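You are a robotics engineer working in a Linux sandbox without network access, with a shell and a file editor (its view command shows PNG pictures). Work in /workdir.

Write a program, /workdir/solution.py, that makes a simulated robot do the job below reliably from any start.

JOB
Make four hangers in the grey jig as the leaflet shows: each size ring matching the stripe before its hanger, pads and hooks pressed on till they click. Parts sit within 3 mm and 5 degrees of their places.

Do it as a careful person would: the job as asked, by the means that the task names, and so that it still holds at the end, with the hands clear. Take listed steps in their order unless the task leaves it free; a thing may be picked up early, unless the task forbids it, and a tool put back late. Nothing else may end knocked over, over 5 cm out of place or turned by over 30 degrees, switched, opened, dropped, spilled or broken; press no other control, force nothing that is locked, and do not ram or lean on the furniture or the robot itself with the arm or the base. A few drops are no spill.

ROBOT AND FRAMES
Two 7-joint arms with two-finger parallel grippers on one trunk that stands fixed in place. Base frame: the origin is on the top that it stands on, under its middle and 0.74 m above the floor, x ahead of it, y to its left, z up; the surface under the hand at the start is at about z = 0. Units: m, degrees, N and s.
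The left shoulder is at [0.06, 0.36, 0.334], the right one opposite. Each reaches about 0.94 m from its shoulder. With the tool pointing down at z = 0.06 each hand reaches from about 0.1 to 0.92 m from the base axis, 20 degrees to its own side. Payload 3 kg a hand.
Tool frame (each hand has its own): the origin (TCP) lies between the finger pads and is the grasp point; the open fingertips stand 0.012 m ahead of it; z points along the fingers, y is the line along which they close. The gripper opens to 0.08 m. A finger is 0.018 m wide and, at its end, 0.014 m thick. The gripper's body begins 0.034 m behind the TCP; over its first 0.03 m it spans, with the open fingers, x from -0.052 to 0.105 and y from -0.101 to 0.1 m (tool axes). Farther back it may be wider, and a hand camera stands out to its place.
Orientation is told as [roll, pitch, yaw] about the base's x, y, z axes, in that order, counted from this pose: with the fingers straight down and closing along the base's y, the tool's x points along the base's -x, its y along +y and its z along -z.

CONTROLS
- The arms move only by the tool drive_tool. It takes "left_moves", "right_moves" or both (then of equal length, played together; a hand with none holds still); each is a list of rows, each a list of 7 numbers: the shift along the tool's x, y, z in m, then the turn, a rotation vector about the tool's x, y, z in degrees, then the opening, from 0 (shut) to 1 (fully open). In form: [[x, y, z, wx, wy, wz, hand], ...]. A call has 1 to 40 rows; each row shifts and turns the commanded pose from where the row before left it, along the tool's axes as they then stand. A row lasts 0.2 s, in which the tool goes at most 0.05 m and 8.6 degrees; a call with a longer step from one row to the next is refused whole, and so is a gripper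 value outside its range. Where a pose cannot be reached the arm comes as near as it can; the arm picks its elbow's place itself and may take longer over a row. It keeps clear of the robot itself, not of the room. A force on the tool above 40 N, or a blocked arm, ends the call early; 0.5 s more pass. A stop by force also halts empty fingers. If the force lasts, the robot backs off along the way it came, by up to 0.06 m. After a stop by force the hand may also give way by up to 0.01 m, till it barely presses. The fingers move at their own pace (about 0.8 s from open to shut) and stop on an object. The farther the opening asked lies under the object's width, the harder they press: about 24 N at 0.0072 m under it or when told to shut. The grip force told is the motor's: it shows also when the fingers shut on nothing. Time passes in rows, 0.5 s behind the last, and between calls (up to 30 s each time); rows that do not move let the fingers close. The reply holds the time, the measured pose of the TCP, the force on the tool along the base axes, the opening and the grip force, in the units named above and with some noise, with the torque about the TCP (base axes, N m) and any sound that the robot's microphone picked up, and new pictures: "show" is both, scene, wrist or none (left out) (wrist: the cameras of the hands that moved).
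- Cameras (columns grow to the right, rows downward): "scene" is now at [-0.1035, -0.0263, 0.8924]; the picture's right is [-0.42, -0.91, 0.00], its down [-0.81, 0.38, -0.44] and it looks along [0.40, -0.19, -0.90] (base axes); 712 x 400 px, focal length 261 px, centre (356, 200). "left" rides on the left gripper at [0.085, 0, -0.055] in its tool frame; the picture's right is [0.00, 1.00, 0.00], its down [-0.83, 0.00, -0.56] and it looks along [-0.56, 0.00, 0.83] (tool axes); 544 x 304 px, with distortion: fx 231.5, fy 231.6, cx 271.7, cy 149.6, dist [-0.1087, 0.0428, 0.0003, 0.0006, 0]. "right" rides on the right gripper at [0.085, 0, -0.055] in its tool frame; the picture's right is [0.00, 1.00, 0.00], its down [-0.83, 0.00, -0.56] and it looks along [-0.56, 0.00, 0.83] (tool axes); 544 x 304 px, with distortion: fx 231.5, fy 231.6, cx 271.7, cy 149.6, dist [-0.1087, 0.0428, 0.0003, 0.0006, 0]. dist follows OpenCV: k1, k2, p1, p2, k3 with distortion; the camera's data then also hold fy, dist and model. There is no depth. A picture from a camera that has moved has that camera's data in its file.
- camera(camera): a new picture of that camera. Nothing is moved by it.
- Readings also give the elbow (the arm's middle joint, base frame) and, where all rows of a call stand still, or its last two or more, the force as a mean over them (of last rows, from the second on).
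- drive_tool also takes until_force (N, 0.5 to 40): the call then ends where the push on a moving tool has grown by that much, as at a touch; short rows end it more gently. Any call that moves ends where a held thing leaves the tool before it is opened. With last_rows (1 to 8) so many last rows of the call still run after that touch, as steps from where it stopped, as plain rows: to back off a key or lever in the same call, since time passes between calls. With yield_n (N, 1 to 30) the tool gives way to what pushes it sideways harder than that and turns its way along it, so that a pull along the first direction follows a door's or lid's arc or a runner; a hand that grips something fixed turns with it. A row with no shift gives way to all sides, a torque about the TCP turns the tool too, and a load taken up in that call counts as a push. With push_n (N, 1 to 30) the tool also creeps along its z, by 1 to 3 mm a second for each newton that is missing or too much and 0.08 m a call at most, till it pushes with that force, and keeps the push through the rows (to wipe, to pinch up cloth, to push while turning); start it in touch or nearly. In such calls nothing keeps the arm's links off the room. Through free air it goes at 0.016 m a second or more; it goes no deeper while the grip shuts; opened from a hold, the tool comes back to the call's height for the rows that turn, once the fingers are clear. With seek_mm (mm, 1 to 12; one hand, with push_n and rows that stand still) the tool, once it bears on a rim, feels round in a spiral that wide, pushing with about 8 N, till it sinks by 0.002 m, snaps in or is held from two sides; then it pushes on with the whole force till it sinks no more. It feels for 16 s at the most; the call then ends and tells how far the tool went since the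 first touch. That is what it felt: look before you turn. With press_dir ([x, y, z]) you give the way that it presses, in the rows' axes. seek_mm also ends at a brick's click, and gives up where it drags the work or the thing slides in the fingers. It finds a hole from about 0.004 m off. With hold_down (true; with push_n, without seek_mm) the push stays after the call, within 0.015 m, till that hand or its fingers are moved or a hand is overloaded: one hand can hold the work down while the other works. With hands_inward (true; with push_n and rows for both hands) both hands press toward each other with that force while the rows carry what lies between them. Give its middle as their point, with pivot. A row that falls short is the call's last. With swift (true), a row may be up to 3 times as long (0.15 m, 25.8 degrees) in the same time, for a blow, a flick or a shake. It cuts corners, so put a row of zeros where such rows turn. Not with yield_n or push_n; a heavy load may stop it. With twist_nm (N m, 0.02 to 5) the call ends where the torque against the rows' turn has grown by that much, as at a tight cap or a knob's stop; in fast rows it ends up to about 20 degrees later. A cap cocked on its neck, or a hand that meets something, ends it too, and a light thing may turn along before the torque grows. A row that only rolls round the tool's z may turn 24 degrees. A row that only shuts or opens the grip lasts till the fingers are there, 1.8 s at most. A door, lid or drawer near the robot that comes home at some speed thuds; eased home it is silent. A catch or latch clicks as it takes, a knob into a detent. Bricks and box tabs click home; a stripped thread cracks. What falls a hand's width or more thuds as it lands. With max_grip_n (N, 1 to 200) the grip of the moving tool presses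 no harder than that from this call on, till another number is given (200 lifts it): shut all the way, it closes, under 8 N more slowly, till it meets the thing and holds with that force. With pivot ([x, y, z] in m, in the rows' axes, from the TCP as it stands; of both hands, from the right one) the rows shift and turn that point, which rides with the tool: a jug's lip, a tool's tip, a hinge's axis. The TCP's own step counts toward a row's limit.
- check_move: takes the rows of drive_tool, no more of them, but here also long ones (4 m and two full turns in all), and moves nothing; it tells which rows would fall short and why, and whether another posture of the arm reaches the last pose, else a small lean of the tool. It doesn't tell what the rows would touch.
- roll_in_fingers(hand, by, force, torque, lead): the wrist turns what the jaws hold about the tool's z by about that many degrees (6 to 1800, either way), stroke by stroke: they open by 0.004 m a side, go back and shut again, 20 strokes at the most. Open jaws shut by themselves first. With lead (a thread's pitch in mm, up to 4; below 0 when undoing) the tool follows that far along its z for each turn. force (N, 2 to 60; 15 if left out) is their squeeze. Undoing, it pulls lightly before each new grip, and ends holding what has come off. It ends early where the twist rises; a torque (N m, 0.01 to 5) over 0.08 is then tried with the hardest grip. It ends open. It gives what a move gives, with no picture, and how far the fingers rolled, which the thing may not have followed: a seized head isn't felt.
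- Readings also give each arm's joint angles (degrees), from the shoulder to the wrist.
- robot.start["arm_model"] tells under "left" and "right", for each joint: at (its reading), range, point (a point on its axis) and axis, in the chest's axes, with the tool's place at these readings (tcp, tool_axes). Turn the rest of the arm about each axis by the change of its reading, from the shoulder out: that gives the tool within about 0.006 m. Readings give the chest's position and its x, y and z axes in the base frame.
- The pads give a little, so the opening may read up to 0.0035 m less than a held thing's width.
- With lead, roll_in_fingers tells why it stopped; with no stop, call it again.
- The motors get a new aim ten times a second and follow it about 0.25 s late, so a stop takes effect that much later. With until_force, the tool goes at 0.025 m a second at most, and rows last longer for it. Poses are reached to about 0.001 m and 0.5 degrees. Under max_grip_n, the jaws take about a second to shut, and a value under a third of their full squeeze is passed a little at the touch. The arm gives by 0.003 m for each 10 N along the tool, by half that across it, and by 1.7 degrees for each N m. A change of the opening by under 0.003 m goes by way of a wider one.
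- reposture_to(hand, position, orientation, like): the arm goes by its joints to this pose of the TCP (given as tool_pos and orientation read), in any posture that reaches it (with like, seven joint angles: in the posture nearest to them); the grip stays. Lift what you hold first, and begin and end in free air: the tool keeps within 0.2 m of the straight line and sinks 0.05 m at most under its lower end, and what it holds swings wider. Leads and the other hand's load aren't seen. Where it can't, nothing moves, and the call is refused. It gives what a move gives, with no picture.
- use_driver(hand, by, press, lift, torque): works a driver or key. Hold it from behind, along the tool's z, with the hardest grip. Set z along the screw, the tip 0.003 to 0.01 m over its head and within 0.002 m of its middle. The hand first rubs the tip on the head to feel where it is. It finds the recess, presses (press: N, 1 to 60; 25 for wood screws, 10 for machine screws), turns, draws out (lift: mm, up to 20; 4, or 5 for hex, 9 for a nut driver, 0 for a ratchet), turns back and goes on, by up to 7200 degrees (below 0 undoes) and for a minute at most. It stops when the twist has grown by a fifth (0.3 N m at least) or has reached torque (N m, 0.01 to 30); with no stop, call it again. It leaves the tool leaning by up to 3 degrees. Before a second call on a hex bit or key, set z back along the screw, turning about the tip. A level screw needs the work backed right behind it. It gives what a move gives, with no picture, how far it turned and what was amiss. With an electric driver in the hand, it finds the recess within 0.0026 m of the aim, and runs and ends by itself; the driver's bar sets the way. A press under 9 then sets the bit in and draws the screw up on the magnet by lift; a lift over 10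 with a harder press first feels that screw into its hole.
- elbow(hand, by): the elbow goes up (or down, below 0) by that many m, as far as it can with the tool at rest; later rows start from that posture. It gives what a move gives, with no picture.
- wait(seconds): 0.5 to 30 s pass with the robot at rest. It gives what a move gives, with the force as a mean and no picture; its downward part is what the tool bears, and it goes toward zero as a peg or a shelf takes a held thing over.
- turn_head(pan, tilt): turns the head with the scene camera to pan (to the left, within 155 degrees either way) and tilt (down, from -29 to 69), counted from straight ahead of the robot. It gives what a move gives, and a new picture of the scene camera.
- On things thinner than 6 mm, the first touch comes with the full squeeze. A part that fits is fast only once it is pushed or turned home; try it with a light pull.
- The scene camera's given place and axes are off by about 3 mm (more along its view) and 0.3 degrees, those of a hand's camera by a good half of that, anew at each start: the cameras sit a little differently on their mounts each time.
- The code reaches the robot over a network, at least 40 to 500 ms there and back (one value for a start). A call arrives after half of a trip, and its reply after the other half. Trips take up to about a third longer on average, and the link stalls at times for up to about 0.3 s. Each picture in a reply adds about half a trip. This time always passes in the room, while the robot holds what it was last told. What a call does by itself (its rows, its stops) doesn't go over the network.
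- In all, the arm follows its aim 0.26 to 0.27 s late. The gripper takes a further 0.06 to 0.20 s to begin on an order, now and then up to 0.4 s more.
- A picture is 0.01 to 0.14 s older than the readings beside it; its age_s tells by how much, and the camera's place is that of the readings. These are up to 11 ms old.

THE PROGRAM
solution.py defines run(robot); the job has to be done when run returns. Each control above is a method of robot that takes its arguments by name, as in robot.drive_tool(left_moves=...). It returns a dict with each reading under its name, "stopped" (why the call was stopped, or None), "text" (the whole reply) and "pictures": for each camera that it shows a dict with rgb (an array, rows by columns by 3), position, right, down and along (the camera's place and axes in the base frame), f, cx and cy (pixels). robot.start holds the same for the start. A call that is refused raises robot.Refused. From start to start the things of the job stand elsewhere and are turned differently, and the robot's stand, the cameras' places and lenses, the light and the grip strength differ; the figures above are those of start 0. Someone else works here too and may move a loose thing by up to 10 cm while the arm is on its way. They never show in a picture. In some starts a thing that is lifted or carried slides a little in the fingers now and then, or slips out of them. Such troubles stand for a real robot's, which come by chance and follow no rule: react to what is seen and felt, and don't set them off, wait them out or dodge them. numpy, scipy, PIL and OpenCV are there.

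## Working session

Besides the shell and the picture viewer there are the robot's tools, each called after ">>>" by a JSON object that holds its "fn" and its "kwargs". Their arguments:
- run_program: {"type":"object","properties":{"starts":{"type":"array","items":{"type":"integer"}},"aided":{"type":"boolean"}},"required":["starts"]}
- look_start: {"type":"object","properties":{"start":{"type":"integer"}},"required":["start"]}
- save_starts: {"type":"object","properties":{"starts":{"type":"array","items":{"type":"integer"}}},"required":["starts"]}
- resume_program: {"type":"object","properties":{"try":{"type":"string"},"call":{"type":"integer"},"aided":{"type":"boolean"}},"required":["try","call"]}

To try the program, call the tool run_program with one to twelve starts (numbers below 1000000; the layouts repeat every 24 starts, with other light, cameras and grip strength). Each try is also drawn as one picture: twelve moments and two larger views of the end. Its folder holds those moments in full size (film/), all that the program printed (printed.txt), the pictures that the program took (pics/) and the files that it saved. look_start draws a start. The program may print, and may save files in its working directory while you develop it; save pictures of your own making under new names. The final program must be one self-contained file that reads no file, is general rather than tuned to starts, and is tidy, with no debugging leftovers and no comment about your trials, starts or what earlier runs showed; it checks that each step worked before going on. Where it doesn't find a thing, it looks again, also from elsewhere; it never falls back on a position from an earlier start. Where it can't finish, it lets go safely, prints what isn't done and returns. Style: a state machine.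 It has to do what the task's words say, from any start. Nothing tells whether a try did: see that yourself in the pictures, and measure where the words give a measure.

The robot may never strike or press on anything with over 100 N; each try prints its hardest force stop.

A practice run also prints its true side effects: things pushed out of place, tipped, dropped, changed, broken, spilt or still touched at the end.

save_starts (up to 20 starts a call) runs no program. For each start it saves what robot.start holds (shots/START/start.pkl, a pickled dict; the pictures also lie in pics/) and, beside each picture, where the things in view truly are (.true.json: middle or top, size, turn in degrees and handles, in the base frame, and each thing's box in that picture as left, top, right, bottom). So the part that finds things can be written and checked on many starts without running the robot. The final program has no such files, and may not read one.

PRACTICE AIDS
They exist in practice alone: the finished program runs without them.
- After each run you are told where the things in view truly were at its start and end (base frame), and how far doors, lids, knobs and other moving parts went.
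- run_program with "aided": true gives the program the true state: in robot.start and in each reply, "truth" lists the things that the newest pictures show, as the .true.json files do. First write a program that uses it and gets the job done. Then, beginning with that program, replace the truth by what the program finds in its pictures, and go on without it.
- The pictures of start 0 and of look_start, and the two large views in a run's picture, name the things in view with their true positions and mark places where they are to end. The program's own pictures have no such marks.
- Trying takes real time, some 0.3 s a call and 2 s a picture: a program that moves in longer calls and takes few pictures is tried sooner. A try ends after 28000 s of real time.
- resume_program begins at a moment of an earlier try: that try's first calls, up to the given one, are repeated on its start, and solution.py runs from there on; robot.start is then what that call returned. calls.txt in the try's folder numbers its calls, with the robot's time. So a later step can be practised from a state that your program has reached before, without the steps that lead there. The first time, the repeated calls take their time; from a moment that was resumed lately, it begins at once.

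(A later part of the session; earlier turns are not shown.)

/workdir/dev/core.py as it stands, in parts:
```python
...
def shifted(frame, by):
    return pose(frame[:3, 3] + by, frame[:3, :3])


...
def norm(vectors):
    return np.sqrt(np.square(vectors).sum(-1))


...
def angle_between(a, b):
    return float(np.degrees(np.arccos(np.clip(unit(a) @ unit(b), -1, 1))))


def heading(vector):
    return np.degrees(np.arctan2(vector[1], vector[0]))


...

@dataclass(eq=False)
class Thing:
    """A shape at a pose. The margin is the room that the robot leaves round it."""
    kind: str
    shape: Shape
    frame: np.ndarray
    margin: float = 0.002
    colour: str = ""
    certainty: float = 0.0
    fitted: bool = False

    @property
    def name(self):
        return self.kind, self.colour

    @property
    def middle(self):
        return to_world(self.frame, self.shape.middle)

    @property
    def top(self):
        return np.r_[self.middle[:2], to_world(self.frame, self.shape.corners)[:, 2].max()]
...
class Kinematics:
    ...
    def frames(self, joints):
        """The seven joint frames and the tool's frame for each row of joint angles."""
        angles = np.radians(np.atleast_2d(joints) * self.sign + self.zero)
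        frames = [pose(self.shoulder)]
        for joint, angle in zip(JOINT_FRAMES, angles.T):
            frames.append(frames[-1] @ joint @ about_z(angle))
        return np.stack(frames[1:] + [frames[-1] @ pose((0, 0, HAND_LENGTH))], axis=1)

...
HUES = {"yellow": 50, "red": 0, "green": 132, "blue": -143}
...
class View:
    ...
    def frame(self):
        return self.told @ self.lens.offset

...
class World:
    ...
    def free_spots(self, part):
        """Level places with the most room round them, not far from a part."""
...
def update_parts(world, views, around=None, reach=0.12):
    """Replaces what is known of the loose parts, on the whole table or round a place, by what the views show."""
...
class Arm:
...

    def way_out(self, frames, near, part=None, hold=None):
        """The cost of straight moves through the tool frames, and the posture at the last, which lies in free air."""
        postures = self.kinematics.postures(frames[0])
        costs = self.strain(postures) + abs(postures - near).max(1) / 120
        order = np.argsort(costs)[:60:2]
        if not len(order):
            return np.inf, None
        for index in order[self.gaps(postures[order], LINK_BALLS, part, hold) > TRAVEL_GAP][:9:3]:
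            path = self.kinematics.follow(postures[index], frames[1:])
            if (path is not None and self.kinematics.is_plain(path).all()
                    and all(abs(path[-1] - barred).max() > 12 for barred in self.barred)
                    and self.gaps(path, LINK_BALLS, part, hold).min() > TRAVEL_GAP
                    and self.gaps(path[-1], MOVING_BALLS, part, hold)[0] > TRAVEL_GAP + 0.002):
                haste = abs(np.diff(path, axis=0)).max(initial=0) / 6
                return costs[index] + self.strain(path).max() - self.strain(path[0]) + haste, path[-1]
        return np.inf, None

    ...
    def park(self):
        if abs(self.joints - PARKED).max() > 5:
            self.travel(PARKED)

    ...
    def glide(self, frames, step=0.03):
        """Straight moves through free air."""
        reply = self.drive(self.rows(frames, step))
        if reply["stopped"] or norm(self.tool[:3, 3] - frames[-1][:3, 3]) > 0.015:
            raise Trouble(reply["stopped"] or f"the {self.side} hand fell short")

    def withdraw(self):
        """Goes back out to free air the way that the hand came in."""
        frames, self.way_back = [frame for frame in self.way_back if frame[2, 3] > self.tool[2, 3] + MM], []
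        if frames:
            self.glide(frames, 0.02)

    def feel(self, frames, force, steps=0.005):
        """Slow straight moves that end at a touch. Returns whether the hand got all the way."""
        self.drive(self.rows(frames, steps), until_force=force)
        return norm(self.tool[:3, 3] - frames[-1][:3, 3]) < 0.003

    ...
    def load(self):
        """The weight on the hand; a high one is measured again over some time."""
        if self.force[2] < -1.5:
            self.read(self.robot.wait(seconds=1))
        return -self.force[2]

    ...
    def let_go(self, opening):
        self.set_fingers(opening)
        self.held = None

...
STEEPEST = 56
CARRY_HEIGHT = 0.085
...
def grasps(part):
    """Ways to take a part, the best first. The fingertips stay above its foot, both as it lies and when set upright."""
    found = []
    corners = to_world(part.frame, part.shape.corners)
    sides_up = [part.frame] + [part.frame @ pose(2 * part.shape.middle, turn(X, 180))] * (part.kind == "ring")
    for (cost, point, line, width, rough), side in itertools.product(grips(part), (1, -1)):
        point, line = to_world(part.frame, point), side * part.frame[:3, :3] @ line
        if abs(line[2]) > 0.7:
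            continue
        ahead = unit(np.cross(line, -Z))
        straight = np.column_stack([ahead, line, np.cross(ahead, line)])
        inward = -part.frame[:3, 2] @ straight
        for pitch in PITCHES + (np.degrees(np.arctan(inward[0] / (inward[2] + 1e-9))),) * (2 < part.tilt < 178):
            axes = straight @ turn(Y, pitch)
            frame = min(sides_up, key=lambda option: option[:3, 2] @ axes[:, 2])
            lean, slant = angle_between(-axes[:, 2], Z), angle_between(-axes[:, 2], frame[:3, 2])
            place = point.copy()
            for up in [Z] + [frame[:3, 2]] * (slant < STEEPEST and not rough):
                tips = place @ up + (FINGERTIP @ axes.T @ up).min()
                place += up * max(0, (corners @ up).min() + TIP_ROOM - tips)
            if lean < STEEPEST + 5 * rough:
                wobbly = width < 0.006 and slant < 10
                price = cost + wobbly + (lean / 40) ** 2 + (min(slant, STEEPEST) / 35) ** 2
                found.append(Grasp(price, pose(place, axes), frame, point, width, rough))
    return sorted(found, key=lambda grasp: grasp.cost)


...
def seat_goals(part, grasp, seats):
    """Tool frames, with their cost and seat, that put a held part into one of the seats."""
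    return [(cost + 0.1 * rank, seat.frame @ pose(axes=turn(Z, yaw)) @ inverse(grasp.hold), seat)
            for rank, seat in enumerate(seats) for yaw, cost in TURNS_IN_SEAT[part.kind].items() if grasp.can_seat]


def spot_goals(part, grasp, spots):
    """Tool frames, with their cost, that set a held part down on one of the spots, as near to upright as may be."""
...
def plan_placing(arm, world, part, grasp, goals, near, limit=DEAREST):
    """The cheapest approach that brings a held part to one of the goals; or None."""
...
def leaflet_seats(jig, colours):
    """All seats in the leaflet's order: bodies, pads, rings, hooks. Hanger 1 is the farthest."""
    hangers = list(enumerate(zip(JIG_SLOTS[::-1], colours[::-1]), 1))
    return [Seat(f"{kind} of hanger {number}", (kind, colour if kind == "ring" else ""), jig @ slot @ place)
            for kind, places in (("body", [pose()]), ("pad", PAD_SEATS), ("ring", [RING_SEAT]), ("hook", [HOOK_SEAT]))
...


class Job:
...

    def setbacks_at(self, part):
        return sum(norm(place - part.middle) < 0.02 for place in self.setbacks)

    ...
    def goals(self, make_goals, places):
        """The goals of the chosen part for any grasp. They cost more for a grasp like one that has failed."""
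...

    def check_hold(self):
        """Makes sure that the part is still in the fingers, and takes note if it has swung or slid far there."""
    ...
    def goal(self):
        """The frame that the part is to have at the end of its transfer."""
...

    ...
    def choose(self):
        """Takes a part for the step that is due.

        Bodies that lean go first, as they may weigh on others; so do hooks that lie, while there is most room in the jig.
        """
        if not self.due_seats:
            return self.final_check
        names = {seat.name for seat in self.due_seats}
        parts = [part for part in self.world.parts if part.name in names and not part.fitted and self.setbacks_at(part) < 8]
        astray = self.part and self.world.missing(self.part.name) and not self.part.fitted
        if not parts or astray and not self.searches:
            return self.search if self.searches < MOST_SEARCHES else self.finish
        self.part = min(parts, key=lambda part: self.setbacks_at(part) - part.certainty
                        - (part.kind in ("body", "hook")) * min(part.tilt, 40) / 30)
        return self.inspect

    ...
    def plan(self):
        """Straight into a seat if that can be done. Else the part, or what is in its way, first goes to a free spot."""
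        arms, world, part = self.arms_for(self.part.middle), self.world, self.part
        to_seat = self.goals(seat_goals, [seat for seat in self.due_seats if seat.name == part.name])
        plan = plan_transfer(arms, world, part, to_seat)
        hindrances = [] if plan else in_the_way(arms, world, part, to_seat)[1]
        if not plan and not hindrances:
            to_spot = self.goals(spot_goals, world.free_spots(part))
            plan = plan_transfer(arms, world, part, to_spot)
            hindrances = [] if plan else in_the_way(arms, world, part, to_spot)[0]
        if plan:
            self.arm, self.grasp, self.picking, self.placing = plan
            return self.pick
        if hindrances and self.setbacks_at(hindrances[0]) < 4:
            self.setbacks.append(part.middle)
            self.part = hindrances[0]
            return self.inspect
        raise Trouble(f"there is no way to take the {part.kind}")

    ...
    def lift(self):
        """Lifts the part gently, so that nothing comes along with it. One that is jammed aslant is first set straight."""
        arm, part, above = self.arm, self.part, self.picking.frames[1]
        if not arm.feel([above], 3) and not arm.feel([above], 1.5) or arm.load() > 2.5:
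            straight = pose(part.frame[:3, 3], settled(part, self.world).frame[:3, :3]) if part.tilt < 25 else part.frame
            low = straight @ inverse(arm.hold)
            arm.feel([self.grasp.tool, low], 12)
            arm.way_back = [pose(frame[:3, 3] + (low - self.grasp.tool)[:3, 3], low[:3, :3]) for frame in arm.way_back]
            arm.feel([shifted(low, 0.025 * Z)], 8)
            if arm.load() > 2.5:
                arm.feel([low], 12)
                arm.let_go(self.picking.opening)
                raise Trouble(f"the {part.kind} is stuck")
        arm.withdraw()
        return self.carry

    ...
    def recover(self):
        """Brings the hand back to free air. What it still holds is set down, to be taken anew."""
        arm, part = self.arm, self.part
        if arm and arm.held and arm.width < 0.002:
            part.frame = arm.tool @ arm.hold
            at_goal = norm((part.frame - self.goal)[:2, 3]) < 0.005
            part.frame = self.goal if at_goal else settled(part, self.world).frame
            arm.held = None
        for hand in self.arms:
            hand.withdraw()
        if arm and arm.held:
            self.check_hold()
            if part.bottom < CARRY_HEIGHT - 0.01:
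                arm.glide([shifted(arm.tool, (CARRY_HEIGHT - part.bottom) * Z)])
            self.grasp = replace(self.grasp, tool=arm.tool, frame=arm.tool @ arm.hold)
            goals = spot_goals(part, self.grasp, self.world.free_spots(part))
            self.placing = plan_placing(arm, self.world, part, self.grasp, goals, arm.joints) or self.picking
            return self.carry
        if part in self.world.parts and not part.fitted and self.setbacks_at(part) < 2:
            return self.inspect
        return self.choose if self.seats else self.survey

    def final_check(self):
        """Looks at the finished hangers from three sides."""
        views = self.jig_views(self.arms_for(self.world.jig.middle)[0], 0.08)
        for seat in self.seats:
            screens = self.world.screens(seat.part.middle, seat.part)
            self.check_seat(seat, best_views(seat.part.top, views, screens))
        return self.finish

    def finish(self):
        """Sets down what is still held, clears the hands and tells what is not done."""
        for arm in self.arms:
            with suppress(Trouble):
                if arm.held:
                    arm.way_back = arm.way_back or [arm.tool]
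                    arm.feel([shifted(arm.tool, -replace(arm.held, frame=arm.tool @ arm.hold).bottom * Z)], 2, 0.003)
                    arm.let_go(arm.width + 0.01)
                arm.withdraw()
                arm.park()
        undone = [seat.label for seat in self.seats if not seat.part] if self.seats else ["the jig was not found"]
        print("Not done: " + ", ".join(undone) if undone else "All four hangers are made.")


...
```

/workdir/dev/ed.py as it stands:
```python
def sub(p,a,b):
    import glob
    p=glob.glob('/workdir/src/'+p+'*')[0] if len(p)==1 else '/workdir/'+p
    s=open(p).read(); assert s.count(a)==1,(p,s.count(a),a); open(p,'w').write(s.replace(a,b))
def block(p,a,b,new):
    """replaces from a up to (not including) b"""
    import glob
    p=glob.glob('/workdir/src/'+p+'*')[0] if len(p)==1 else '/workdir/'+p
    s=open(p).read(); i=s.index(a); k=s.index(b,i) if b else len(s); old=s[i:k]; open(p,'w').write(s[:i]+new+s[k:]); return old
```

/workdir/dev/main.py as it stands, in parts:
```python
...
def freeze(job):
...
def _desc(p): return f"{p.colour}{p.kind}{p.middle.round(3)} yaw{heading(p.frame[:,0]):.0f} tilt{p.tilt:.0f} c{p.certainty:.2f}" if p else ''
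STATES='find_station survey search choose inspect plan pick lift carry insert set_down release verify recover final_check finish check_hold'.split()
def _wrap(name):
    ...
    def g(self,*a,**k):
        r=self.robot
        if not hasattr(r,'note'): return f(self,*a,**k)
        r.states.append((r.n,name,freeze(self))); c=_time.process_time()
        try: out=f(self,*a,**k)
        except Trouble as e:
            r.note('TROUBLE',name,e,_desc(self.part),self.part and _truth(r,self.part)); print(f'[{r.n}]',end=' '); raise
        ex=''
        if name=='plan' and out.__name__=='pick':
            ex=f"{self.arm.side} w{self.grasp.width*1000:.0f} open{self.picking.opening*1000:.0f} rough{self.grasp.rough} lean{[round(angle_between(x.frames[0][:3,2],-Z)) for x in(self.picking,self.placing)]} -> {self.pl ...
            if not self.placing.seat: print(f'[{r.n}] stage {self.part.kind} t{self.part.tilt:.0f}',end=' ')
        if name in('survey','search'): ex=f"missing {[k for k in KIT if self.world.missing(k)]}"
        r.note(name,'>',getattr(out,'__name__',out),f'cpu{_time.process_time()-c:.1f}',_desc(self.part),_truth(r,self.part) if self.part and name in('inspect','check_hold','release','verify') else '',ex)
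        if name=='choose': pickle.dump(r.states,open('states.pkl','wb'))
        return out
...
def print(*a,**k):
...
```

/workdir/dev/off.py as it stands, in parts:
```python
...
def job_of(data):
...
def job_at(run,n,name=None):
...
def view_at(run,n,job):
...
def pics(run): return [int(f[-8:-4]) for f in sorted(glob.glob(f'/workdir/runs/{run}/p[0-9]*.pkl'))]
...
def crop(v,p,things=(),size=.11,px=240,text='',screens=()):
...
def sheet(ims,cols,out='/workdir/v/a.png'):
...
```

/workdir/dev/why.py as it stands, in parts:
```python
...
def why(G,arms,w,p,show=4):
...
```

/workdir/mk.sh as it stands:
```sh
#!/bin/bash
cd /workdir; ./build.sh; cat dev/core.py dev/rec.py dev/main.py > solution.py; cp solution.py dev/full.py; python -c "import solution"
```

```bash
cd /workdir/dev && export OMP_NUM_THREADS=1 OPENBLAS_NUM_THREADS=1 && grep -n "can_seat" ../src/*.py; python - <<'E'
from ed import *
block('n','''
    @property
    def can_seat''','''

@dataclass
class Approach''','')
sub('n','''    return [(cost + 0.1 * rank, seat.frame''','''    possible = not grasp.rough and grasp.slant < (100 if part.kind == "body" else STEEPEST)
    return [(cost + 0.1 * rank, seat.frame''')
sub('n','.items() if grasp.can_seat]','.items() if possible]')
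sub('n','(min(slant, STEEPEST) / 35) ** 2','(min(slant, STEEPEST) / 35) ** 2 + max(slant - STEEPEST, 0) / 100')
block('z','''        if arm and arm.held:
            self.check_hold()''','''        if part in self.world.parts''','''        if arm and arm.held:
            return self.replan
''')
sub('z','''"""Brings the hand back to free air. What it still holds is set down, to be taken anew."""''','''"""Brings the hands back to free air, and takes note if a part has been lost from one."""''')
sub('z','''    def final_check(self):''','''    def replan(self):
        """A new goal for a part that is still held: its seat by another way, or a place where it can be taken anew."""
        arm, part = self.arm, self.part
        self.check_hold()
        if part.bottom < CARRY_HEIGHT - 0.01:
            arm.glide([shifted(arm.tool, (CARRY_HEIGHT - part.bottom) * Z)])
        grasp = self.grasp = replace(self.grasp, tool=arm.tool, frame=arm.tool @ arm.hold)
        hopeful = (part.kind == "body" or arm.is_barred(self.placing.posture)) and self.setbacks_at(part) < 3
        choices = [seat_goals(part, grasp, self.seats_for(part)) * hopeful, spot_goals(part, grasp, self.world.free_spots(part))]
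        placings = (plan_placing(arm, self.world, part, grasp, goals, arm.joints) for goals in choices)
        self.placing = next(filter(None, placings), self.picking)
        if not arm.is_barred(self.placing.posture):
            return self.carry
        arm.put_down()
        return self.inspect

    def final_check(self):''')
block('z','''                if arm.held:
                    arm.way_back = arm.way_back or''','''                arm.withdraw()
                arm.park()''','''                if arm.held:
                    arm.put_down()
''')
sub('z','''    def setbacks_at(self''','''    def seats_for(self, part):
        return [seat for seat in self.due_seats if seat.name == part.name]

    def setbacks_at(self''')
sub('z','''self.goals(seat_goals, [seat for seat in self.due_seats if seat.name == part.name])''','''self.goals(seat_goals, self.seats_for(part))''')
sub('z','''        names = {seat.name for seat in self.due_seats}
        parts = [part for part in self.world.parts if part.name in names and not''','''        parts = [part for part in self.world.parts if self.seats_for(part) and not''')
sub('z','''        return sum(norm(place - part.middle) < 0.02 for place in self.setbacks)''','''        return sum(1 for place in self.setbacks if norm(place - part.middle) < 0.02)''')
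sub('m','''    @property
    def grip_has_changed''','''    def put_down(self):
        """Lowers the held part where it is till it touches, and lets it go."""
        part, self.way_back = self.held, self.way_back or [self.tool]
        self.feel([shifted(self.tool, -replace(part, frame=self.tool @ self.hold).bottom * Z)], 2, 0.003)
        part.frame = self.tool @ self.hold
        self.let_go(self.width + 0.01)
        self.withdraw()

    @property
    def grip_has_changed''')
sub('m','''.all()
                    and all(abs(path[-1] - barred).max() > 12 for barred in self.barred)
''','''.all() and not self.is_barred(path[-1])
''')
sub('m','''    def way_out(self''','''    def is_barred(self, posture):
        return any(abs(posture - barred).max() < 12 for barred in self.barred)

    def way_out(self''')
sub('dev/main.py','release verify recover','release replan recover')
sub('dev/main.py',"if name=='plan' and out.__name__=='pick':","if name in('plan','replan') and out.__name__ in('pick','carry'):")
E
cd .. && ./mk.sh && cd dev && cat > q8.py <<'E'
from off import *
if not os.path.exists('bodyworlds.pkl'):
  W=[]
  for run,k,d,ps,tg,U in pickle.load(open('bodycases.pkl','rb')):
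    j=job_of(d); V=[view_at(run,p,j) for p in ps]; w=j.world
    update_parts(w,V,j.part.middle)
    if run.startswith('022'):
        new=leaflet_seats(w.jig.frame,list(HUES))
        for a,b in zip(new,j.seats): a.part=b.part
        j.seats=new
    for c in tg:
        for p in w.parts:
            if p.kind=='body' and norm(p.middle-c)<.004: j.part=p; W.append((run,k,freeze(j)))
  pickle.dump(W,open('bodyworlds.pkl','wb'))
if __name__=='__main__':
 for run,k,d in pickle.load(open('bodyworlds.pkl','rb'))[int(sys.argv[1])::2]:
    j=job_of(d); p=j.part; t=time.process_time(); j.tried_grasps=[]; j.setbacks=[]
    for a in j.arms: a.barred=[]
    try:
        o=j.plan().__name__
        if o=='pick': o=f"{j.arm.side} w{j.grasp.width*1000:.0f} lean{[round(angle_between(x.frames[0][:3,2],-Z)) for x in(j.picking,j.placing)]} {j.placing.seat.label if j.placing.seat else ('STAGE',j.goal[:3,3],round(angle_between(j.goal[:3,2],Z)))}"
        else: o+=' '+j.part.kind
    except Trouble as e: o='NONE'
    print(run[2:],k,p.middle,f'yaw{heading(p.frame[:,0]):.0f} t{p.tilt:.0f}',o,f'{time.process_time()-t:.0f}s',flush=True)
E
python -c "import q8"; python q8.py 0 > o0.txt & python q8.py 1 > o1.txt; wait; cat o0.txt o1.txt
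```

```text
../src/n_plan.py:42:    def can_seat(self):
../src/n_plan.py:186:            for rank, seat in enumerate(seats) for yaw, cost in TURNS_IN_SEAT[part.kind].items() if grasp.can_seat]
6_start2 152 [0.364 0.246 0.029] yaw-50 t106 right w28 lean[36, 25] ('STAGE', array([ 0.119, -0.611,  0.017]), 92) 7s
6_start2 307 [0.37  0.09  0.077] yaw179 t12 left w12 lean[12, 0] body of hanger 2 0s
6_start4 123 [0.32  0.227 0.045] yaw134 t65 left w8 lean[6, 65] body of hanger 3 1s
6_start5 208 [0.195 0.527 0.006] yaw1 t90 left w8 lean[52, 38] body of hanger 1 0s
6_start7 63 [ 0.407 -0.11   0.04 ] yaw5 t44 NONE 8s
6_start7 227 [ 0.41  -0.117  0.031] yaw7 t64 inspect body 12s
6_start7 317 [0.119 0.65  0.006] yaw-180 t90 left w8 lean[52, 38] body of hanger 2 0s
6_start7 428 [ 0.403 -0.148  0.055] yaw109 t3 right w12 lean[3, 0] body of hanger 2 0s
6_start20 269 [0.306 0.136 0.018] yaw-16 t90 left w8 lean[44, 46] body of hanger 2 1s
6_start21 102 [ 0.393 -0.195  0.035] yaw6 t124 inspect hook 3s
2_start2 61 [0.397 0.146 0.051] yaw90 t11 left w8 lean[12, 1] body of hanger 1 0s
2_start2 239 [ 0.039 -0.689  0.006] yaw45 t90 right w8 lean[44, 46] ('STAGE', array([ 0.16 , -0.629, -0.   ]), 0) 7s
6_start2 183 [0.089 0.089 0.011] yaw176 t98 NONE 2s
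6_start2 356 [0.361 0.245 0.024] yaw125 t83 left w8 lean[2, 83] body of hanger 2 1s
6_start5 124 [0.331 0.426 0.038] yaw124 t91 left w8 lean[16, 79] body of hanger 4 0s
6_start6 112 [0.344 0.322 0.037] yaw123 t89 left w8 lean[16, 77] body of hanger 4 0s
6_start7 227 [ 0.367 -0.035  0.028] yaw1 t90 right w28 lean[35, 33] ('STAGE', array([ 0.294, -0.349,  0.013]), 91) 10s
6_start7 291 [0.338 0.412 0.017] yaw46 t95 left w8 lean[12, 0] ('STAGE', array([0.22 , 0.607, 0.006]), 83) 5s
6_start7 354 [0.36  0.142 0.062] yaw91 t3 left w12 lean[12, 9] body of hanger 2 1s
6_start20 65 [ 0.434 -0.095  0.048] yaw4 t18 NONE 9s
6_start20 300 [ 0.379 -0.048  0.023] yaw3 t112 left w8 lean[13, 33] ('STAGE', array([0.2  , 0.693, 0.009]), 91) 5s
2_start2 61 [0.369 0.145 0.047] yaw90 t38 left w8 lean[24, 14] body of hanger 1 0s
2_start2 159 [0.417 0.144 0.031] yaw88 t84 left w8 lean[14, 25] ('STAGE', array([0.07 , 0.221, 0.017]), 97) 5s
2_start2 274 [0.451 0.149 0.009] yaw86 t89 NONE 1s
```

>>> {"fn": "run_program", "kwargs": {"starts": [2,4,6,7,20,21,23,19], "aided": true}}

```text
start 2: the program ran to its end; ended at 1675 s after 948 calls; force stops 0; side effects: none; picture: runs/028_start2/film.png
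truly, at the start (base frame, m): white hanger body middle [0.302, 0.145, 0.051], turned -90.0 degrees; yellow size ring middle [0.292, 0.305, 0.006], turned 55.0 degrees; white hanger body middle [0.346, 0.145, 0.051], turned -90.0 degrees; red size ring middle [0.481, 0.183, 0.006], turned -140.0 degrees; white hanger body middle [0.39, 0.145, 0.051], turned -90.0 degrees; green size ring middle [0.163, 0.054, 0.006], turned 26.0 degrees; white hanger body middle [0.434, 0.145, 0.051], turned -90.0 degrees; blue size ring middle [0.241, 0.227, 0.014], turned -81.0 degrees; black swivel hook middle [0.381, -0.331, 0.043], turned -147.0 degrees; grey shoulder pad middle [0.137, -0.198, 0.009], turned -41.0 degrees; grey shoulder pad middle [0.37, -0.43, 0.017], turned 130.0 degrees; grey shoulder pad middle [0.47, -0.568, 0.009], turned 94.0 degrees; grey shoulder pad middle [0.444, -0.416, 0.016], turned 50.0 degrees; black swivel hook middle [0.274, -0.672, 0.035], turned 31.0 degrees; grey shoulder pad middle [0.382, -0.66, 0.009], turned -169.0 degrees; grey shoulder pad middle [0.282, -0.489, 0.017], turned -118.0 degrees
truly, at the end (base frame, m): white hanger body middle [0.251, -0.159, 0.055], turned -90.0 degrees; white hanger body middle [0.307, -0.16, 0.055], turned -90.0 degrees; red size ring middle [0.307, -0.16, 0.08], turned -73.0 degrees; white hanger body middle [0.363, -0.16, 0.055], turned -90.0 degrees; green size ring middle [0.363, -0.159, 0.08], turned 25.0 degrees; white hanger body middle [0.419, -0.159, 0.055], turned -90.0 degrees; blue size ring middle [0.418, -0.159, 0.08], turned -94.0 degrees; grey shoulder pad middle [0.363, -0.06, 0.039], turned 90.0 degrees; grey shoulder pad middle [0.25, -0.259, 0.039], turned 91.0 degrees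; black swivel hook middle [0.307, -0.16, 0.121], turned -90.0 degrees; grey shoulder pad middle [0.418, -0.259, 0.039], turned -90.0 degrees; grey shoulder pad middle [0.419, -0.059, 0.039], turned 90.0 degrees; black swivel hook middle [0.419, -0.159, 0.121], turned -90.0 degrees; grey shoulder pad middle [0.251, -0.059, 0.039], turned 90.0 degrees; grey shoulder pad middle [0.307, -0.26, 0.039], turned -90.0 degrees; black swivel hook middle [0.251, -0.159, 0.121], turned -89.0 degrees
[140] stage pad t0 [285] stage pad t16 [308] stage pad t22 [339] stage hook t70 [349] pick: left arm has no free path [358] stage hook t69 [390] inspect: no pad is to be seen where it was [394] stage pad t0 [470] stage pad t22 [470] pick: right arm has no free path [484] stage hook t0 [509] stage pad t22 [674] stage hook t96 [822] final_check: ring of hanger 4 is not in its place [830] inspect: no ring is to be seen where it was Not done: ring4
calls 948 real 2469 cpu 306

start 4: the program ran to its end; ended at 1415 s after 636 calls; force stops 0; side effects: none; picture: runs/028_start4/film.png
truly, at the start (base frame, m): white hanger body middle [0.302, 0.145, 0.051], turned -90.0 degrees; yellow size ring middle [0.174, -0.003, 0.006], turned 31.0 degrees; white hanger body middle [0.346, 0.145, 0.051], turned -90.0 degrees; red size ring middle [0.094, 0.115, 0.006], turned -38.0 degrees; white hanger body middle [0.39, 0.145, 0.051], turned -90.0 degrees; green size ring middle [0.21, 0.19, 0.01], turned -16.0 degrees; white hanger body middle [0.434, 0.145, 0.051], turned -90.0 degrees; blue size ring middle [0.135, 0.164, 0.006], turned -26.0 degrees; grey shoulder pad middle [0.182, -0.238, 0.009], turned -46.0 degrees; grey shoulder pad middle [0.448, -0.57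, 0.012], turned -103.0 degrees; black swivel hook middle [0.356, -0.449, 0.043], turned 114.0 degrees; grey shoulder pad middle [0.371, -0.604, 0.017], turned 135.0 degrees; grey shoulder pad middle [0.29, -0.51, 0.017], turned -123.0 degrees; grey shoulder pad middle [0.42, -0.443, 0.017], turned -16.0 degrees; grey shoulder pad middle [0.327, -0.677, 0.009], turned 13.0 degrees; black swivel hook middle [0.438, -0.335, 0.043], turned -108.0 degrees
truly, at the end (base frame, m): white hanger body middle [0.251, -0.16, 0.055], turned -90.0 degrees; yellow size ring middle [0.174, -0.003, 0.006], turned 31.0 degrees; white hanger body middle [0.307, -0.16, 0.055], turned -90.0 degrees; red size ring middle [0.094, 0.115, 0.006], turned -38.0 degrees; white hanger body middle [0.363, -0.159, 0.055], turned -90.0 degrees; green size ring middle [0.209, 0.19, 0.01], turned -18.0 degrees; white hanger body middle [0.419, -0.16, 0.055], turned -90.0 degrees; blue size ring middle [0.135, 0.164, 0.006], turned -26.0 degrees; grey shoulder pad middle [0.419, -0.26, 0.039], turned -90.0 degrees; grey shoulder pad middle [0.251, -0.06, 0.039], turned -89.0 degrees; black swivel hook middle [0.356, -0.449, 0.043], turned 114.0 degrees; grey shoulder pad middle [0.307, -0.26, 0.039], turned -90.0 degrees; grey shoulder pad middle [0.363, -0.059, 0.039], turned 90.0 degrees; black swivel hook middle [0.283, -0.551, 0.043], turned 135.0 degrees; grey shoulder pad middle [0.419, -0.06, 0.039], turned -89.0 degrees; grey shoulder pad middle [0.156, -0.432, 0.009], turned 96.0 degrees
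[138] stage pad t0 [296] stage pad t30 [344] stage pad t90 [372] stage pad t90 [405] stage hook t0 [464] plan: there is no way to take pad [472] plan: there is no way to take pad [481] plan: there is no way to take pad [490] plan: there is no way to take pad [498] plan: there is no way to take pad [508] plan: there is no way to take pad [519] plan: there is no way to take pad Not done: pad4, ring1, ring2, ring3, ring4, hook1, hook2, hook3, hook4
calls 636 real 2008 cpu 336

start 6: the program ran to its end; ended at 1244 s after 554 calls; force stops 0; side effects: none; picture: runs/028_start6/film.png
truly, at the start (base frame, m): white hanger body middle [0.302, 0.245, 0.051], turned -90.0 degrees; yellow size ring middle [0.231, 0.403, 0.006], turned -44.0 degrees; white hanger body middle [0.346, 0.245, 0.051], turned -90.0 degrees; red size ring middle [0.213, 0.121, 0.011], turned -85.0 degrees; white hanger body middle [0.39, 0.245, 0.051], turned -90.0 degrees; green size ring middle [0.163, 0.395, 0.006], turned 68.0 degrees; white hanger body middle [0.434, 0.245, 0.051], turned -90.0 degrees; blue size ring middle [0.168, 0.045, 0.006], turned -14.0 degrees; grey shoulder pad middle [0.348, -0.369, 0.017], turned 61.0 degrees; grey shoulder pad middle [0.465, -0.54, 0.009], turned -20.0 degrees; grey shoulder pad middle [0.168, -0.34, 0.009], turned 83.0 degrees; grey shoulder pad middle [0.213, -0.25, 0.012], turned 102.0 degrees; black swivel hook middle [0.174, -0.162, 0.035], turned -72.0 degrees; grey shoulder pad middle [0.444, -0.254, 0.016], turned -8.0 degrees; grey shoulder pad middle [0.362, -0.299, 0.017], turned 92.0 degrees; grey shoulder pad middle [0.42, -0.355, 0.017], turned -3.0 degrees
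truly, at the end (base frame, m): white hanger body middle [0.251, -0.059, 0.055], turned -90.0 degrees; yellow size ring middle [0.231, 0.403, 0.006], turned -44.0 degrees; white hanger body middle [0.307, -0.06, 0.055], turned -90.0 degrees; red size ring middle [0.213, 0.121, 0.011], turned -85.0 degrees; white hanger body middle [0.363, -0.059, 0.055], turned -90.0 degrees; green size ring middle [0.163, 0.395, 0.006], turned 68.0 degrees; white hanger body middle [0.419, -0.06, 0.055], turned -90.0 degrees; blue size ring middle [0.168, 0.045, 0.006], turned -14.0 degrees; grey shoulder pad middle [0.419, 0.04, 0.039], turned 90.0 degrees; grey shoulder pad middle [0.251, 0.041, 0.039], turned -90.0 degrees; black swivel hook middle [0.193, -0.402, 0.035], turned -120.0 degrees; grey shoulder pad middle [0.158, -0.354, 0.009], turned 74.0 degrees; grey shoulder pad middle [0.419, -0.16, 0.039], turned 90.0 degrees; black swivel hook middle [0.174, -0.162, 0.035], turned -72.0 degrees; grey shoulder pad middle [0.307, 0.04, 0.039], turned -90.0 degrees; grey shoulder pad middle [0.363, 0.041, 0.039], turned 90.0 degrees
[197] stage pad t0 [213] pick: fingers did not close on pad as planned [220] plan: there is no way to take pad [227] stage pad t23 [358] stage pad t0 [402] plan: there is no way to take pad [408] plan: there is no way to take pad [414] plan: there is no way to take pad [420] plan: there is no way to take pad [426] plan: there is no way to take pad [432] plan: there is no way to take pad Not done: pad4, ring1, ring2, ring3, ring4, hook1, hook2, hook3, hook4
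calls 554 real 1640 cpu 238

start 7: the program ran to its end; ended at 1163 s after 612 calls; force stops 0; side effects: none; picture: runs/028_start7/film.png
truly, at the start (base frame, m): white hanger body middle [0.295, 0.449, 0.051], turned -92.0 degrees; white hanger body middle [0.339, 0.448, 0.051], turned -92.0 degrees; white hanger body middle [0.383, 0.446, 0.051], turned -92.0 degrees; white hanger body middle [0.427, 0.445, 0.051], turned -92.0 degrees; blue size ring middle [0.219, 0.341, 0.014], turned 116.0 degrees; grey shoulder pad middle [0.148, -0.145, 0.009], turned 114.0 degrees; grey shoulder pad middle [0.071, -0.166, 0.009], turned -147.0 degrees; black swivel hook middle [0.111, 0.157, 0.035], turned -76.0 degrees; grey shoulder pad middle [0.47, -0.288, 0.009], turned 64.0 degrees; grey shoulder pad middle [0.422, -0.19, 0.017], turned -55.0 degrees; black swivel hook middle [0.376, -0.356, 0.035], turned -30.0 degrees; grey shoulder pad middle [0.326, -0.191, 0.017], turned -98.0 degrees; grey shoulder pad middle [0.428, -0.055, 0.017], turned -15.0 degrees; black swivel hook middle [0.361, -0.268, 0.043], turned 99.0 degrees; grey shoulder pad middle [0.259, -0.139, 0.017], turned -55.0 degrees; grey shoulder pad middle [0.372, -0.145, 0.017], turned -94.0 degrees
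truly, at the end (base frame, m): white hanger body middle [0.363, 0.14, 0.055], turned -90.0 degrees; yellow size ring middle [0.251, 0.141, 0.08], turned 128.0 degrees; white hanger body middle [0.419, 0.14, 0.055], turned -90.0 degrees; red size ring middle [0.307, 0.141, 0.08], turned 14.0 degrees; white hanger body middle [0.251, 0.141, 0.055], turned -90.0 degrees; green size ring middle [0.166, 0.401, 0.006], turned -129.0 degrees; white hanger body middle [0.307, 0.141, 0.055], turned -90.0 degrees; blue size ring middle [0.42, 0.139, 0.08], turned 100.0 degrees; grey shoulder pad middle [0.251, 0.241, 0.039], turned -90.0 degrees; grey shoulder pad middle [0.419, 0.24, 0.039], turned -90.0 degrees; black swivel hook middle [0.111, 0.157, 0.035], turned -76.0 degrees; grey shoulder pad middle [0.251, 0.041, 0.039], turned -90.0 degrees; grey shoulder pad middle [0.307, 0.241, 0.039], turned -90.0 degrees; black swivel hook middle [0.376, -0.356, 0.035], turned -30.0 degrees; grey shoulder pad middle [0.363, 0.24, 0.039], turned -90.0 degrees; grey shoulder pad middle [0.363, 0.04, 0.039], turned -90.0 degrees
[257] stage pad t0 [300] stage pad t0 [400] plan: there is no way to take ring [404] plan: there is no way to take ring [464] plan: there is no way to take ring [470] plan: there is no way to take ring [476] plan: there is no way to take ring [482] plan: there is no way to take ring [488] plan: there is no way to take ring [494] plan: there is no way to take ring Not done: ring2, hook1, hook2, hook3, hook4
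calls 612 real 1695 cpu 239

start 20: the program ran to its end; ended at 1005 s after 500 calls; force stops 0; side effects: none; picture: runs/028_start20/film.png
truly, at the start (base frame, m): white hanger body middle [0.302, 0.445, 0.051], turned -90.0 degrees; yellow size ring middle [0.483, 0.439, 0.006], turned -103.0 degrees; white hanger body middle [0.346, 0.445, 0.051], turned -90.0 degrees; red size ring middle [0.173, 0.317, 0.006], turned 171.0 degrees; white hanger body middle [0.39, 0.445, 0.051], turned -90.0 degrees; green size ring middle [0.119, 0.081, 0.006], turned 122.0 degrees; white hanger body middle [0.434, 0.445, 0.051], turned -90.0 degrees; grey shoulder pad middle [0.268, -0.145, 0.017], turned 60.0 degrees; grey shoulder pad middle [0.313, -0.291, 0.017], turned 152.0 degrees; black swivel hook middle [0.467, 0.13, 0.035], turned 89.0 degrees; grey shoulder pad middle [0.17, -0.212, 0.009], turned -147.0 degrees; grey shoulder pad middle [0.479, -0.278, 0.009], turned 91.0 degrees; black swivel hook middle [0.472, -0.162, 0.035], turned 59.0 degrees; grey shoulder pad middle [0.186, -0.074, 0.009], turned 9.0 degrees; grey shoulder pad middle [0.311, -0.033, 0.017], turned 4.0 degrees; black swivel hook middle [0.162, -0.151, 0.035], turned 156.0 degrees
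truly, at the end (base frame, m): white hanger body middle [0.363, 0.141, 0.055], turned -90.0 degrees; yellow size ring middle [0.483, 0.439, 0.006], turned -103.0 degrees; white hanger body middle [0.419, 0.14, 0.055], turned -90.0 degrees; red size ring middle [0.173, 0.317, 0.006], turned 171.0 degrees; white hanger body middle [0.251, 0.14, 0.055], turned -90.0 degrees; green size ring middle [0.119, 0.081, 0.006], turned 122.0 degrees; white hanger body middle [0.307, 0.14, 0.055], turned -90.0 degrees; blue size ring middle [0.304, 0.62, 0.006], turned -52.0 degrees; grey shoulder pad middle [0.419, 0.24, 0.039], turned 90.0 degrees; grey shoulder pad middle [0.307, 0.04, 0.039], turned 90.0 degrees; black swivel hook middle [0.467, 0.13, 0.035], turned 89.0 degrees; grey shoulder pad middle [0.251, 0.04, 0.039], turned -90.0 degrees; grey shoulder pad middle [0.479, -0.278, 0.009], turned 91.0 degrees; black swivel hook middle [0.472, -0.162, 0.035], turned 59.0 degrees; grey shoulder pad middle [0.363, 0.241, 0.039], turned -90.0 degrees; grey shoulder pad middle [0.363, 0.041, 0.039], turned -90.0 degrees
[290] stage pad t0 [339] plan: there is no way to take pad [347] plan: there is no way to take pad [353] plan: there is no way to take pad [359] plan: there is no way to take pad [365] plan: there is no way to take pad [371] plan: there is no way to take pad [377] plan: there is no way to take pad [383] plan: there is no way to take pad Not done: pad4, ring1, ring2, ring3, ring4, hook1, hook2, hook3, hook4
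calls 500 real 1440 cpu 237

start 21: the program ran to its end; ended at 1505 s after 898 calls; force stops 0; side effects: none; picture: runs/028_start21/film.png
truly, at the start (base frame, m): white hanger body middle [0.302, 0.445, 0.051], turned -90.0 degrees; white hanger body middle [0.346, 0.445, 0.051], turned -90.0 degrees; white hanger body middle [0.39, 0.445, 0.051], turned -90.0 degrees; green size ring middle [0.476, 0.516, 0.011], turned 84.0 degrees; white hanger body middle [0.434, 0.445, 0.051], turned -90.0 degrees; grey shoulder pad middle [0.231, -0.247, 0.017], turned -137.0 degrees; grey shoulder pad middle [0.397, -0.094, 0.017], turned -93.0 degrees; black swivel hook middle [0.476, -0.316, 0.035], turned 27.0 degrees; grey shoulder pad middle [0.191, -0.34, 0.009], turned -131.0 degrees; grey shoulder pad middle [0.409, -0.152, 0.017], turned -149.0 degrees; black swivel hook middle [0.161, -0.133, 0.035], turned -65.0 degrees; grey shoulder pad middle [0.355, -0.338, 0.009], turned -167.0 degrees; grey shoulder pad middle [0.457, -0.045, 0.012], turned 134.0 degrees; black swivel hook middle [0.267, -0.362, 0.035], turned -96.0 degrees; grey shoulder pad middle [0.268, -0.13, 0.017], turned -158.0 degrees; grey shoulder pad middle [0.348, -0.13, 0.017], turned 75.0 degrees
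truly, at the end (base frame, m): white hanger body middle [0.307, 0.14, 0.055], turned -90.0 degrees; white hanger body middle [0.419, 0.14, 0.055], turned -90.0 degrees; white hanger body middle [0.251, 0.14, 0.055], turned -90.0 degrees; white hanger body middle [0.363, 0.14, 0.055], turned -90.0 degrees; grey shoulder pad middle [0.419, 0.24, 0.039], turned -90.0 degrees; grey shoulder pad middle [0.307, 0.04, 0.039], turned -90.0 degrees; black swivel hook middle [0.251, 0.14, 0.121], turned -90.0 degrees; grey shoulder pad middle [0.251, 0.24, 0.039], turned 90.0 degrees; grey shoulder pad middle [0.363, 0.04, 0.039], turned 90.0 degrees; black swivel hook middle [0.363, 0.14, 0.121], turned -89.0 degrees; grey shoulder pad middle [0.307, 0.24, 0.039], turned -90.0 degrees; grey shoulder pad middle [0.251, 0.04, 0.039], turned 90.0 degrees; black swivel hook middle [0.307, 0.14, 0.121], turned -90.0 degrees; grey shoulder pad middle [0.363, 0.24, 0.039], turned -90.0 degrees; grey shoulder pad middle [0.419, 0.04, 0.039], turned 90.0 degrees; black swivel hook middle [0.419, 0.14, 0.121], turned -90.0 degrees
[171] stage pad t0 [303] stage pad t0 [310] pick: left arm has no free path [322] stage hook t0 [348] stage pad t22 [397] stage hook t0 [424] stage pad t0 [434] pick: left arm cannot reach down [441] stage pad t0 [506] pick: ring is not where it was [516] inspect: no ring is to be seen where it was [544] stage ring t0 [610] stage ring t34 [769] final_check: ring of hanger 4 is not in its place [777] inspect: no ring is to be seen where it was Not done: ring4
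calls 898 real 2075 cpu 181

start 23: the program ran to its end; ended at 1657 s after 865 calls; force stops 0; side effects: none; picture: runs/028_start23/film.png
truly, at the start (base frame, m): white hanger body middle [0.302, 0.245, 0.051], turned -90.0 degrees; yellow size ring middle [0.156, -0.119, 0.006], turned 58.0 degrees; white hanger body middle [0.346, 0.245, 0.051], turned -90.0 degrees; red size ring middle [0.109, 0.195, 0.006], turned -147.0 degrees; white hanger body middle [0.39, 0.245, 0.051], turned -90.0 degrees; green size ring middle [0.367, 0.435, 0.006], turned 39.0 degrees; white hanger body middle [0.434, 0.245, 0.051], turned -90.0 degrees; blue size ring middle [0.086, 0.252, 0.006], turned 80.0 degrees; grey shoulder pad middle [0.453, -0.404, 0.014], turned 165.0 degrees; grey shoulder pad middle [0.312, -0.388, 0.017], turned -152.0 degrees; black swivel hook middle [0.091, -0.051, 0.035], turned 133.0 degrees; grey shoulder pad middle [0.4, -0.567, 0.009], turned 1.0 degrees; grey shoulder pad middle [0.303, -0.564, 0.009], turned -32.0 degrees; black swivel hook middle [0.455, -0.288, 0.035], turned -4.0 degrees; grey shoulder pad middle [0.467, -0.539, 0.009], turned 135.0 degrees; grey shoulder pad middle [0.358, -0.5, 0.017], turned -81.0 degrees
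truly, at the end (base frame, m): white hanger body middle [0.25, -0.06, 0.055], turned -90.0 degrees; white hanger body middle [0.419, -0.06, 0.055], turned -90.0 degrees; white hanger body middle [0.307, -0.06, 0.055], turned -90.0 degrees; white hanger body middle [0.363, -0.06, 0.055], turned -90.0 degrees; blue size ring middle [0.419, -0.06, 0.08], turned 108.0 degrees; grey shoulder pad middle [0.251, -0.16, 0.039], turned 90.0 degrees; grey shoulder pad middle [0.419, 0.04, 0.039], turned -89.0 degrees; black swivel hook middle [0.363, -0.06, 0.121], turned -90.0 degrees; grey shoulder pad middle [0.307, 0.04, 0.039], turned -90.0 degrees; grey shoulder pad middle [0.363, -0.16, 0.039], turned -89.0 degrees; black swivel hook middle [0.307, -0.06, 0.121], turned -90.0 degrees; grey shoulder pad middle [0.308, -0.16, 0.039], turned 90.0 degrees; grey shoulder pad middle [0.419, -0.16, 0.039], turned -90.0 degrees; black swivel hook middle [0.419, -0.06, 0.121], turned -89.0 degrees; grey shoulder pad middle [0.25, 0.04, 0.039], turned -90.0 degrees; grey shoulder pad middle [0.363, 0.04, 0.039], turned -90.0 degrees
[297] stage pad t0 [302] pick: pad is not where it was [307] stage pad t0 [352] stage pad t14 [405] pick: right arm has no free path [450] pick: left arm cannot reach down [503] stage ring t0 [650] stage hook t0 [657] pick: hook is not where it was [664] stage hook t0 [674] [674] carry: hook slipped out of fingers [682] inspect: no hook is to be seen where it was [690] plan: there is no way to take hook [698] plan: there is no way to take hook [706] plan: there is no way to take hook [714] plan: there is no way to take hook [722] plan: there is no way to take hook [730] plan: there is no way to take hook [738] plan: there is no way to take hook [746]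 plan: there is no way to take hook Not done: hook4
calls 865 real 2291 cpu 244

start 19: the program ran to its end; ended at 1398 s after 766 calls; force stops 0; side effects: none; picture: runs/028_start19/film.png
truly, at the start (base frame, m): white hanger body middle [0.298, 0.148, 0.051], turned -92.0 degrees; yellow size ring middle [0.128, 0.105, 0.006], turned 8.0 degrees; white hanger body middle [0.342, 0.146, 0.051], turned -92.0 degrees; red size ring middle [0.041, 0.109, 0.006], turned 88.0 degrees; white hanger body middle [0.386, 0.144, 0.051], turned -92.0 degrees; green size ring middle [0.234, 0.187, 0.014], turned -32.0 degrees; white hanger body middle [0.43, 0.142, 0.051], turned -92.0 degrees; blue size ring middle [0.177, 0.06, 0.006], turned -118.0 degrees; grey shoulder pad middle [0.182, -0.171, 0.009], turned -79.0 degrees; black swivel hook middle [0.467, -0.472, 0.035], turned -174.0 degrees; grey shoulder pad middle [0.39, -0.548, 0.017], turned -142.0 degrees; grey shoulder pad middle [0.349, -0.378, 0.017], turned 103.0 degrees; black swivel hook middle [0.156, -0.252, 0.035], turned -22.0 degrees; grey shoulder pad middle [0.334, -0.513, 0.017], turned 12.0 degrees; grey shoulder pad middle [0.436, -0.658, 0.009], turned 28.0 degrees; black swivel hook middle [0.442, -0.602, 0.01], turned 76.0 degrees
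truly, at the end (base frame, m): white hanger body middle [0.251, -0.158, 0.055], turned -90.0 degrees; white hanger body middle [0.306, -0.159, 0.055], turned -90.0 degrees; red size ring middle [0.307, -0.158, 0.08], turned 46.0 degrees; white hanger body middle [0.362, -0.16, 0.055], turned -90.0 degrees; green size ring middle [0.362, -0.16, 0.08], turned -41.0 degrees; white hanger body middle [0.419, -0.159, 0.055], turned -90.0 degrees; blue size ring middle [0.419, -0.159, 0.08], turned -128.0 degrees; grey shoulder pad middle [0.363, -0.06, 0.039], turned -90.0 degrees; grey shoulder pad middle [0.307, -0.059, 0.039], turned 90.0 degrees; black swivel hook middle [0.419, -0.159, 0.121], turned -90.0 degrees; grey shoulder pad middle [0.362, -0.26, 0.039], turned -90.0 degrees; grey shoulder pad middle [0.419, -0.059, 0.039], turned 90.0 degrees; black swivel hook middle [0.362, -0.16, 0.121], turned -90.0 degrees; grey shoulder pad middle [0.251, -0.058, 0.039], turned 90.0 degrees; grey shoulder pad middle [0.25, -0.258, 0.039], turned -90.0 degrees; black swivel hook middle [0.306, -0.159, 0.121], turned -90.0 degrees
[168] stage pad t0 [171] pick: right arm has no free path [177] stage pad t0 [268] stage pad t0 [316] stage pad t0 [395] stage pad t0 [485] pick: left arm cannot reach down [583] stage hook t86 [608] stage hook t0 All four hangers are made.
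calls 766 real 1962 cpu 150
```

```bash
cd /workdir/dev && export OMP_NUM_THREADS=1 OPENBLAS_NUM_THREADS=1 && cat why.py && cat > q9.py <<'E'
from off import *
from why import why
ims=[]
for run,n in (('028_start4',464),('028_start6',402),('028_start7',464),('028_start20',339),('028_start23',690)):
    j=job_at(run,n,'plan'); p=j.part
    print(run,p.kind,p.middle,round(p.tilt),[norm((p.middle-a.kinematics.shoulder)[:2]).round(3) for a in j.arms])
    why(globals(),j.arms,j.world,p)
    for k in [q for q in pics(run) if q<=n][-2:]: ims.append(crop(view_at(run,k,j),p.middle,[p],.2,300,run))
sheet(ims,4)
E
python q9.py
```

```text
import collections
def why(G,arms,w,p,show=4):
    globals().update({k:v for k,v in G.items() if k!='why'})
    for a in arms:
        C=collections.Counter(); n=0
        for g in grasps(p):
            e=eased(g,w.near(g.point,.2,p)+w.keep_outs,g.rough and ROUGH_LEEWAY[p.kind])
            if not e: C['eased']+=1; continue
            Q=a.kinematics.postures(e.tool)
            if not len(Q): C['ik']+=1; continue
            gp=a.gaps(Q,LINK_BALLS)
            if gp.max()<TRAVEL_GAP: C['links']+=1; continue
            r=approach(a,w,p,e,e.tool,a.joints); C['ok' if r else 'approach']+=1
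            if n<show: n+=1; q=Q[gp.argmax()]; print('  ',a.side,bool(r),'w',round(g.width*1e3),g.rough,'cost',round(e.cost,1),'z',e.tool[:3,2].round(2),'x',e.tool[:3,0].round(1),q.round().astype(int),len(Q),gp.max().round(3))
        print(a.side,dict(C))
028_start4 pad [ 0.157 -0.432  0.008] 0 [np.float64(0.798), np.float64(0.121)]
left {'eased': 428, 'ik': 44}
   right False w 45 True cost 14.0 z [-0.38  0.14 -0.91] x [ 0.9 -0.3 -0.4] [ -11   33  -21  152 -161  -22  -31] 44 0.032
   right False w 44 True cost 12.6 z [-0.35  0.2  -0.91] x [ 0.8 -0.5 -0.4] [  -6   36  -35  155 -140  -25  -51] 42 0.03
   right False w 42 True cost 11.1 z [-0.31  0.26 -0.91] x [ 0.7 -0.6 -0.4] [ -11   36  -36  156 -136  -26  -51] 44 0.03
   right False w 39 True cost 14.0 z [-0.26  0.31 -0.91] x [ 0.6 -0.7 -0.4] [ -27   34  -24  154 -146  -24  -35] 44 0.026
right {'eased': 428, 'approach': 13, 'links': 31}
028_start6 pad [ 0.157 -0.355  0.009] 0 [np.float64(0.721), np.float64(0.097)]
left {'eased': 472}
right {'eased': 472}
028_start7 ring [0.166 0.4   0.006] 180 [np.float64(0.113), np.float64(0.768)]
   left False w 22 True cost 13.5 z [-0.45 -0.26 -0.86] x [ 0.7  0.4 -0.5] [  -5   39  -27  150 -147  -30  -35] 18 0.05
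   left False w 22 True cost 12.3 z [-0.48 -0.18 -0.86] x [ 0.8  0.3 -0.5] [   4   40  -30  150 -147  -30  -39] 17 0.05
   left False w 22 True cost 13.5 z [-0.51 -0.09 -0.86] x [ 0.8  0.1 -0.5] [  12   41  -33  150 -147  -30  -43] 18 0.05
left {'eased': 789, 'approach': 3}
right {'eased': 789, 'ik': 3}
028_start20 pad [ 0.48  -0.278  0.008] 0 [np.float64(0.764), np.float64(0.428)]
left {'eased': 472}
right {'eased': 472}
028_start23 hook [ 0.472 -0.35   0.006] 96 [np.float64(0.821), np.float64(0.412)]
   left False w 50 True cost 9.3 z [ 0.4  -0.07 -0.91] x [-0.9  0.2 -0.4] [ 86  94 -66  39  55  54  47] 17 0.028
   left False w 51 True cost 9.5 z [ 0.52 -0.   -0.86] x [-0.9  0.  -0.5] [ 57  87  28  30 -64  61  87] 11 0.042
   left False w 50 True cost 9.5 z [ 0.51 -0.09 -0.86] x [-0.8  0.1 -0.5] [ 56  77  16  47 -56  48  83] 20 0.041
   left False w 51 True cost 9.8 z [ 0.57 -0.   -0.82] x [ 0.8 -0.   0.6] [ 60  83  15  36 -57  56 -89] 13 0.05
left {'eased': 486, 'ik': 6, 'approach': 6}
   right False w 51 True cost 9.5 z [ 0.21 -0.   -0.98] x [-1.   0.  -0.2] [ -97   84   68  149 -116   67   57] 168 0.035
   right False w 50 True cost 10.0 z [ 0.2  -0.04 -0.98] x [-1.   0.2 -0.2] [ 94  80 -67 149 114  61 -49] 167 0.035
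   right False w 51 True cost 9.2 z [ 0.4   0.07 -0.91] x [-0.9 -0.2 -0.4] [-101   83   63  151 -130   54   51] 88 0.028
   right False w 51 True cost 9.2 z [ 0.41 -0.   -0.91] x [-0.9  0.  -0.4] [  18   26  -13  138  161    8 -153] 80 0.028
right {'eased': 486, 'approach': 11, 'ik': 1}
```

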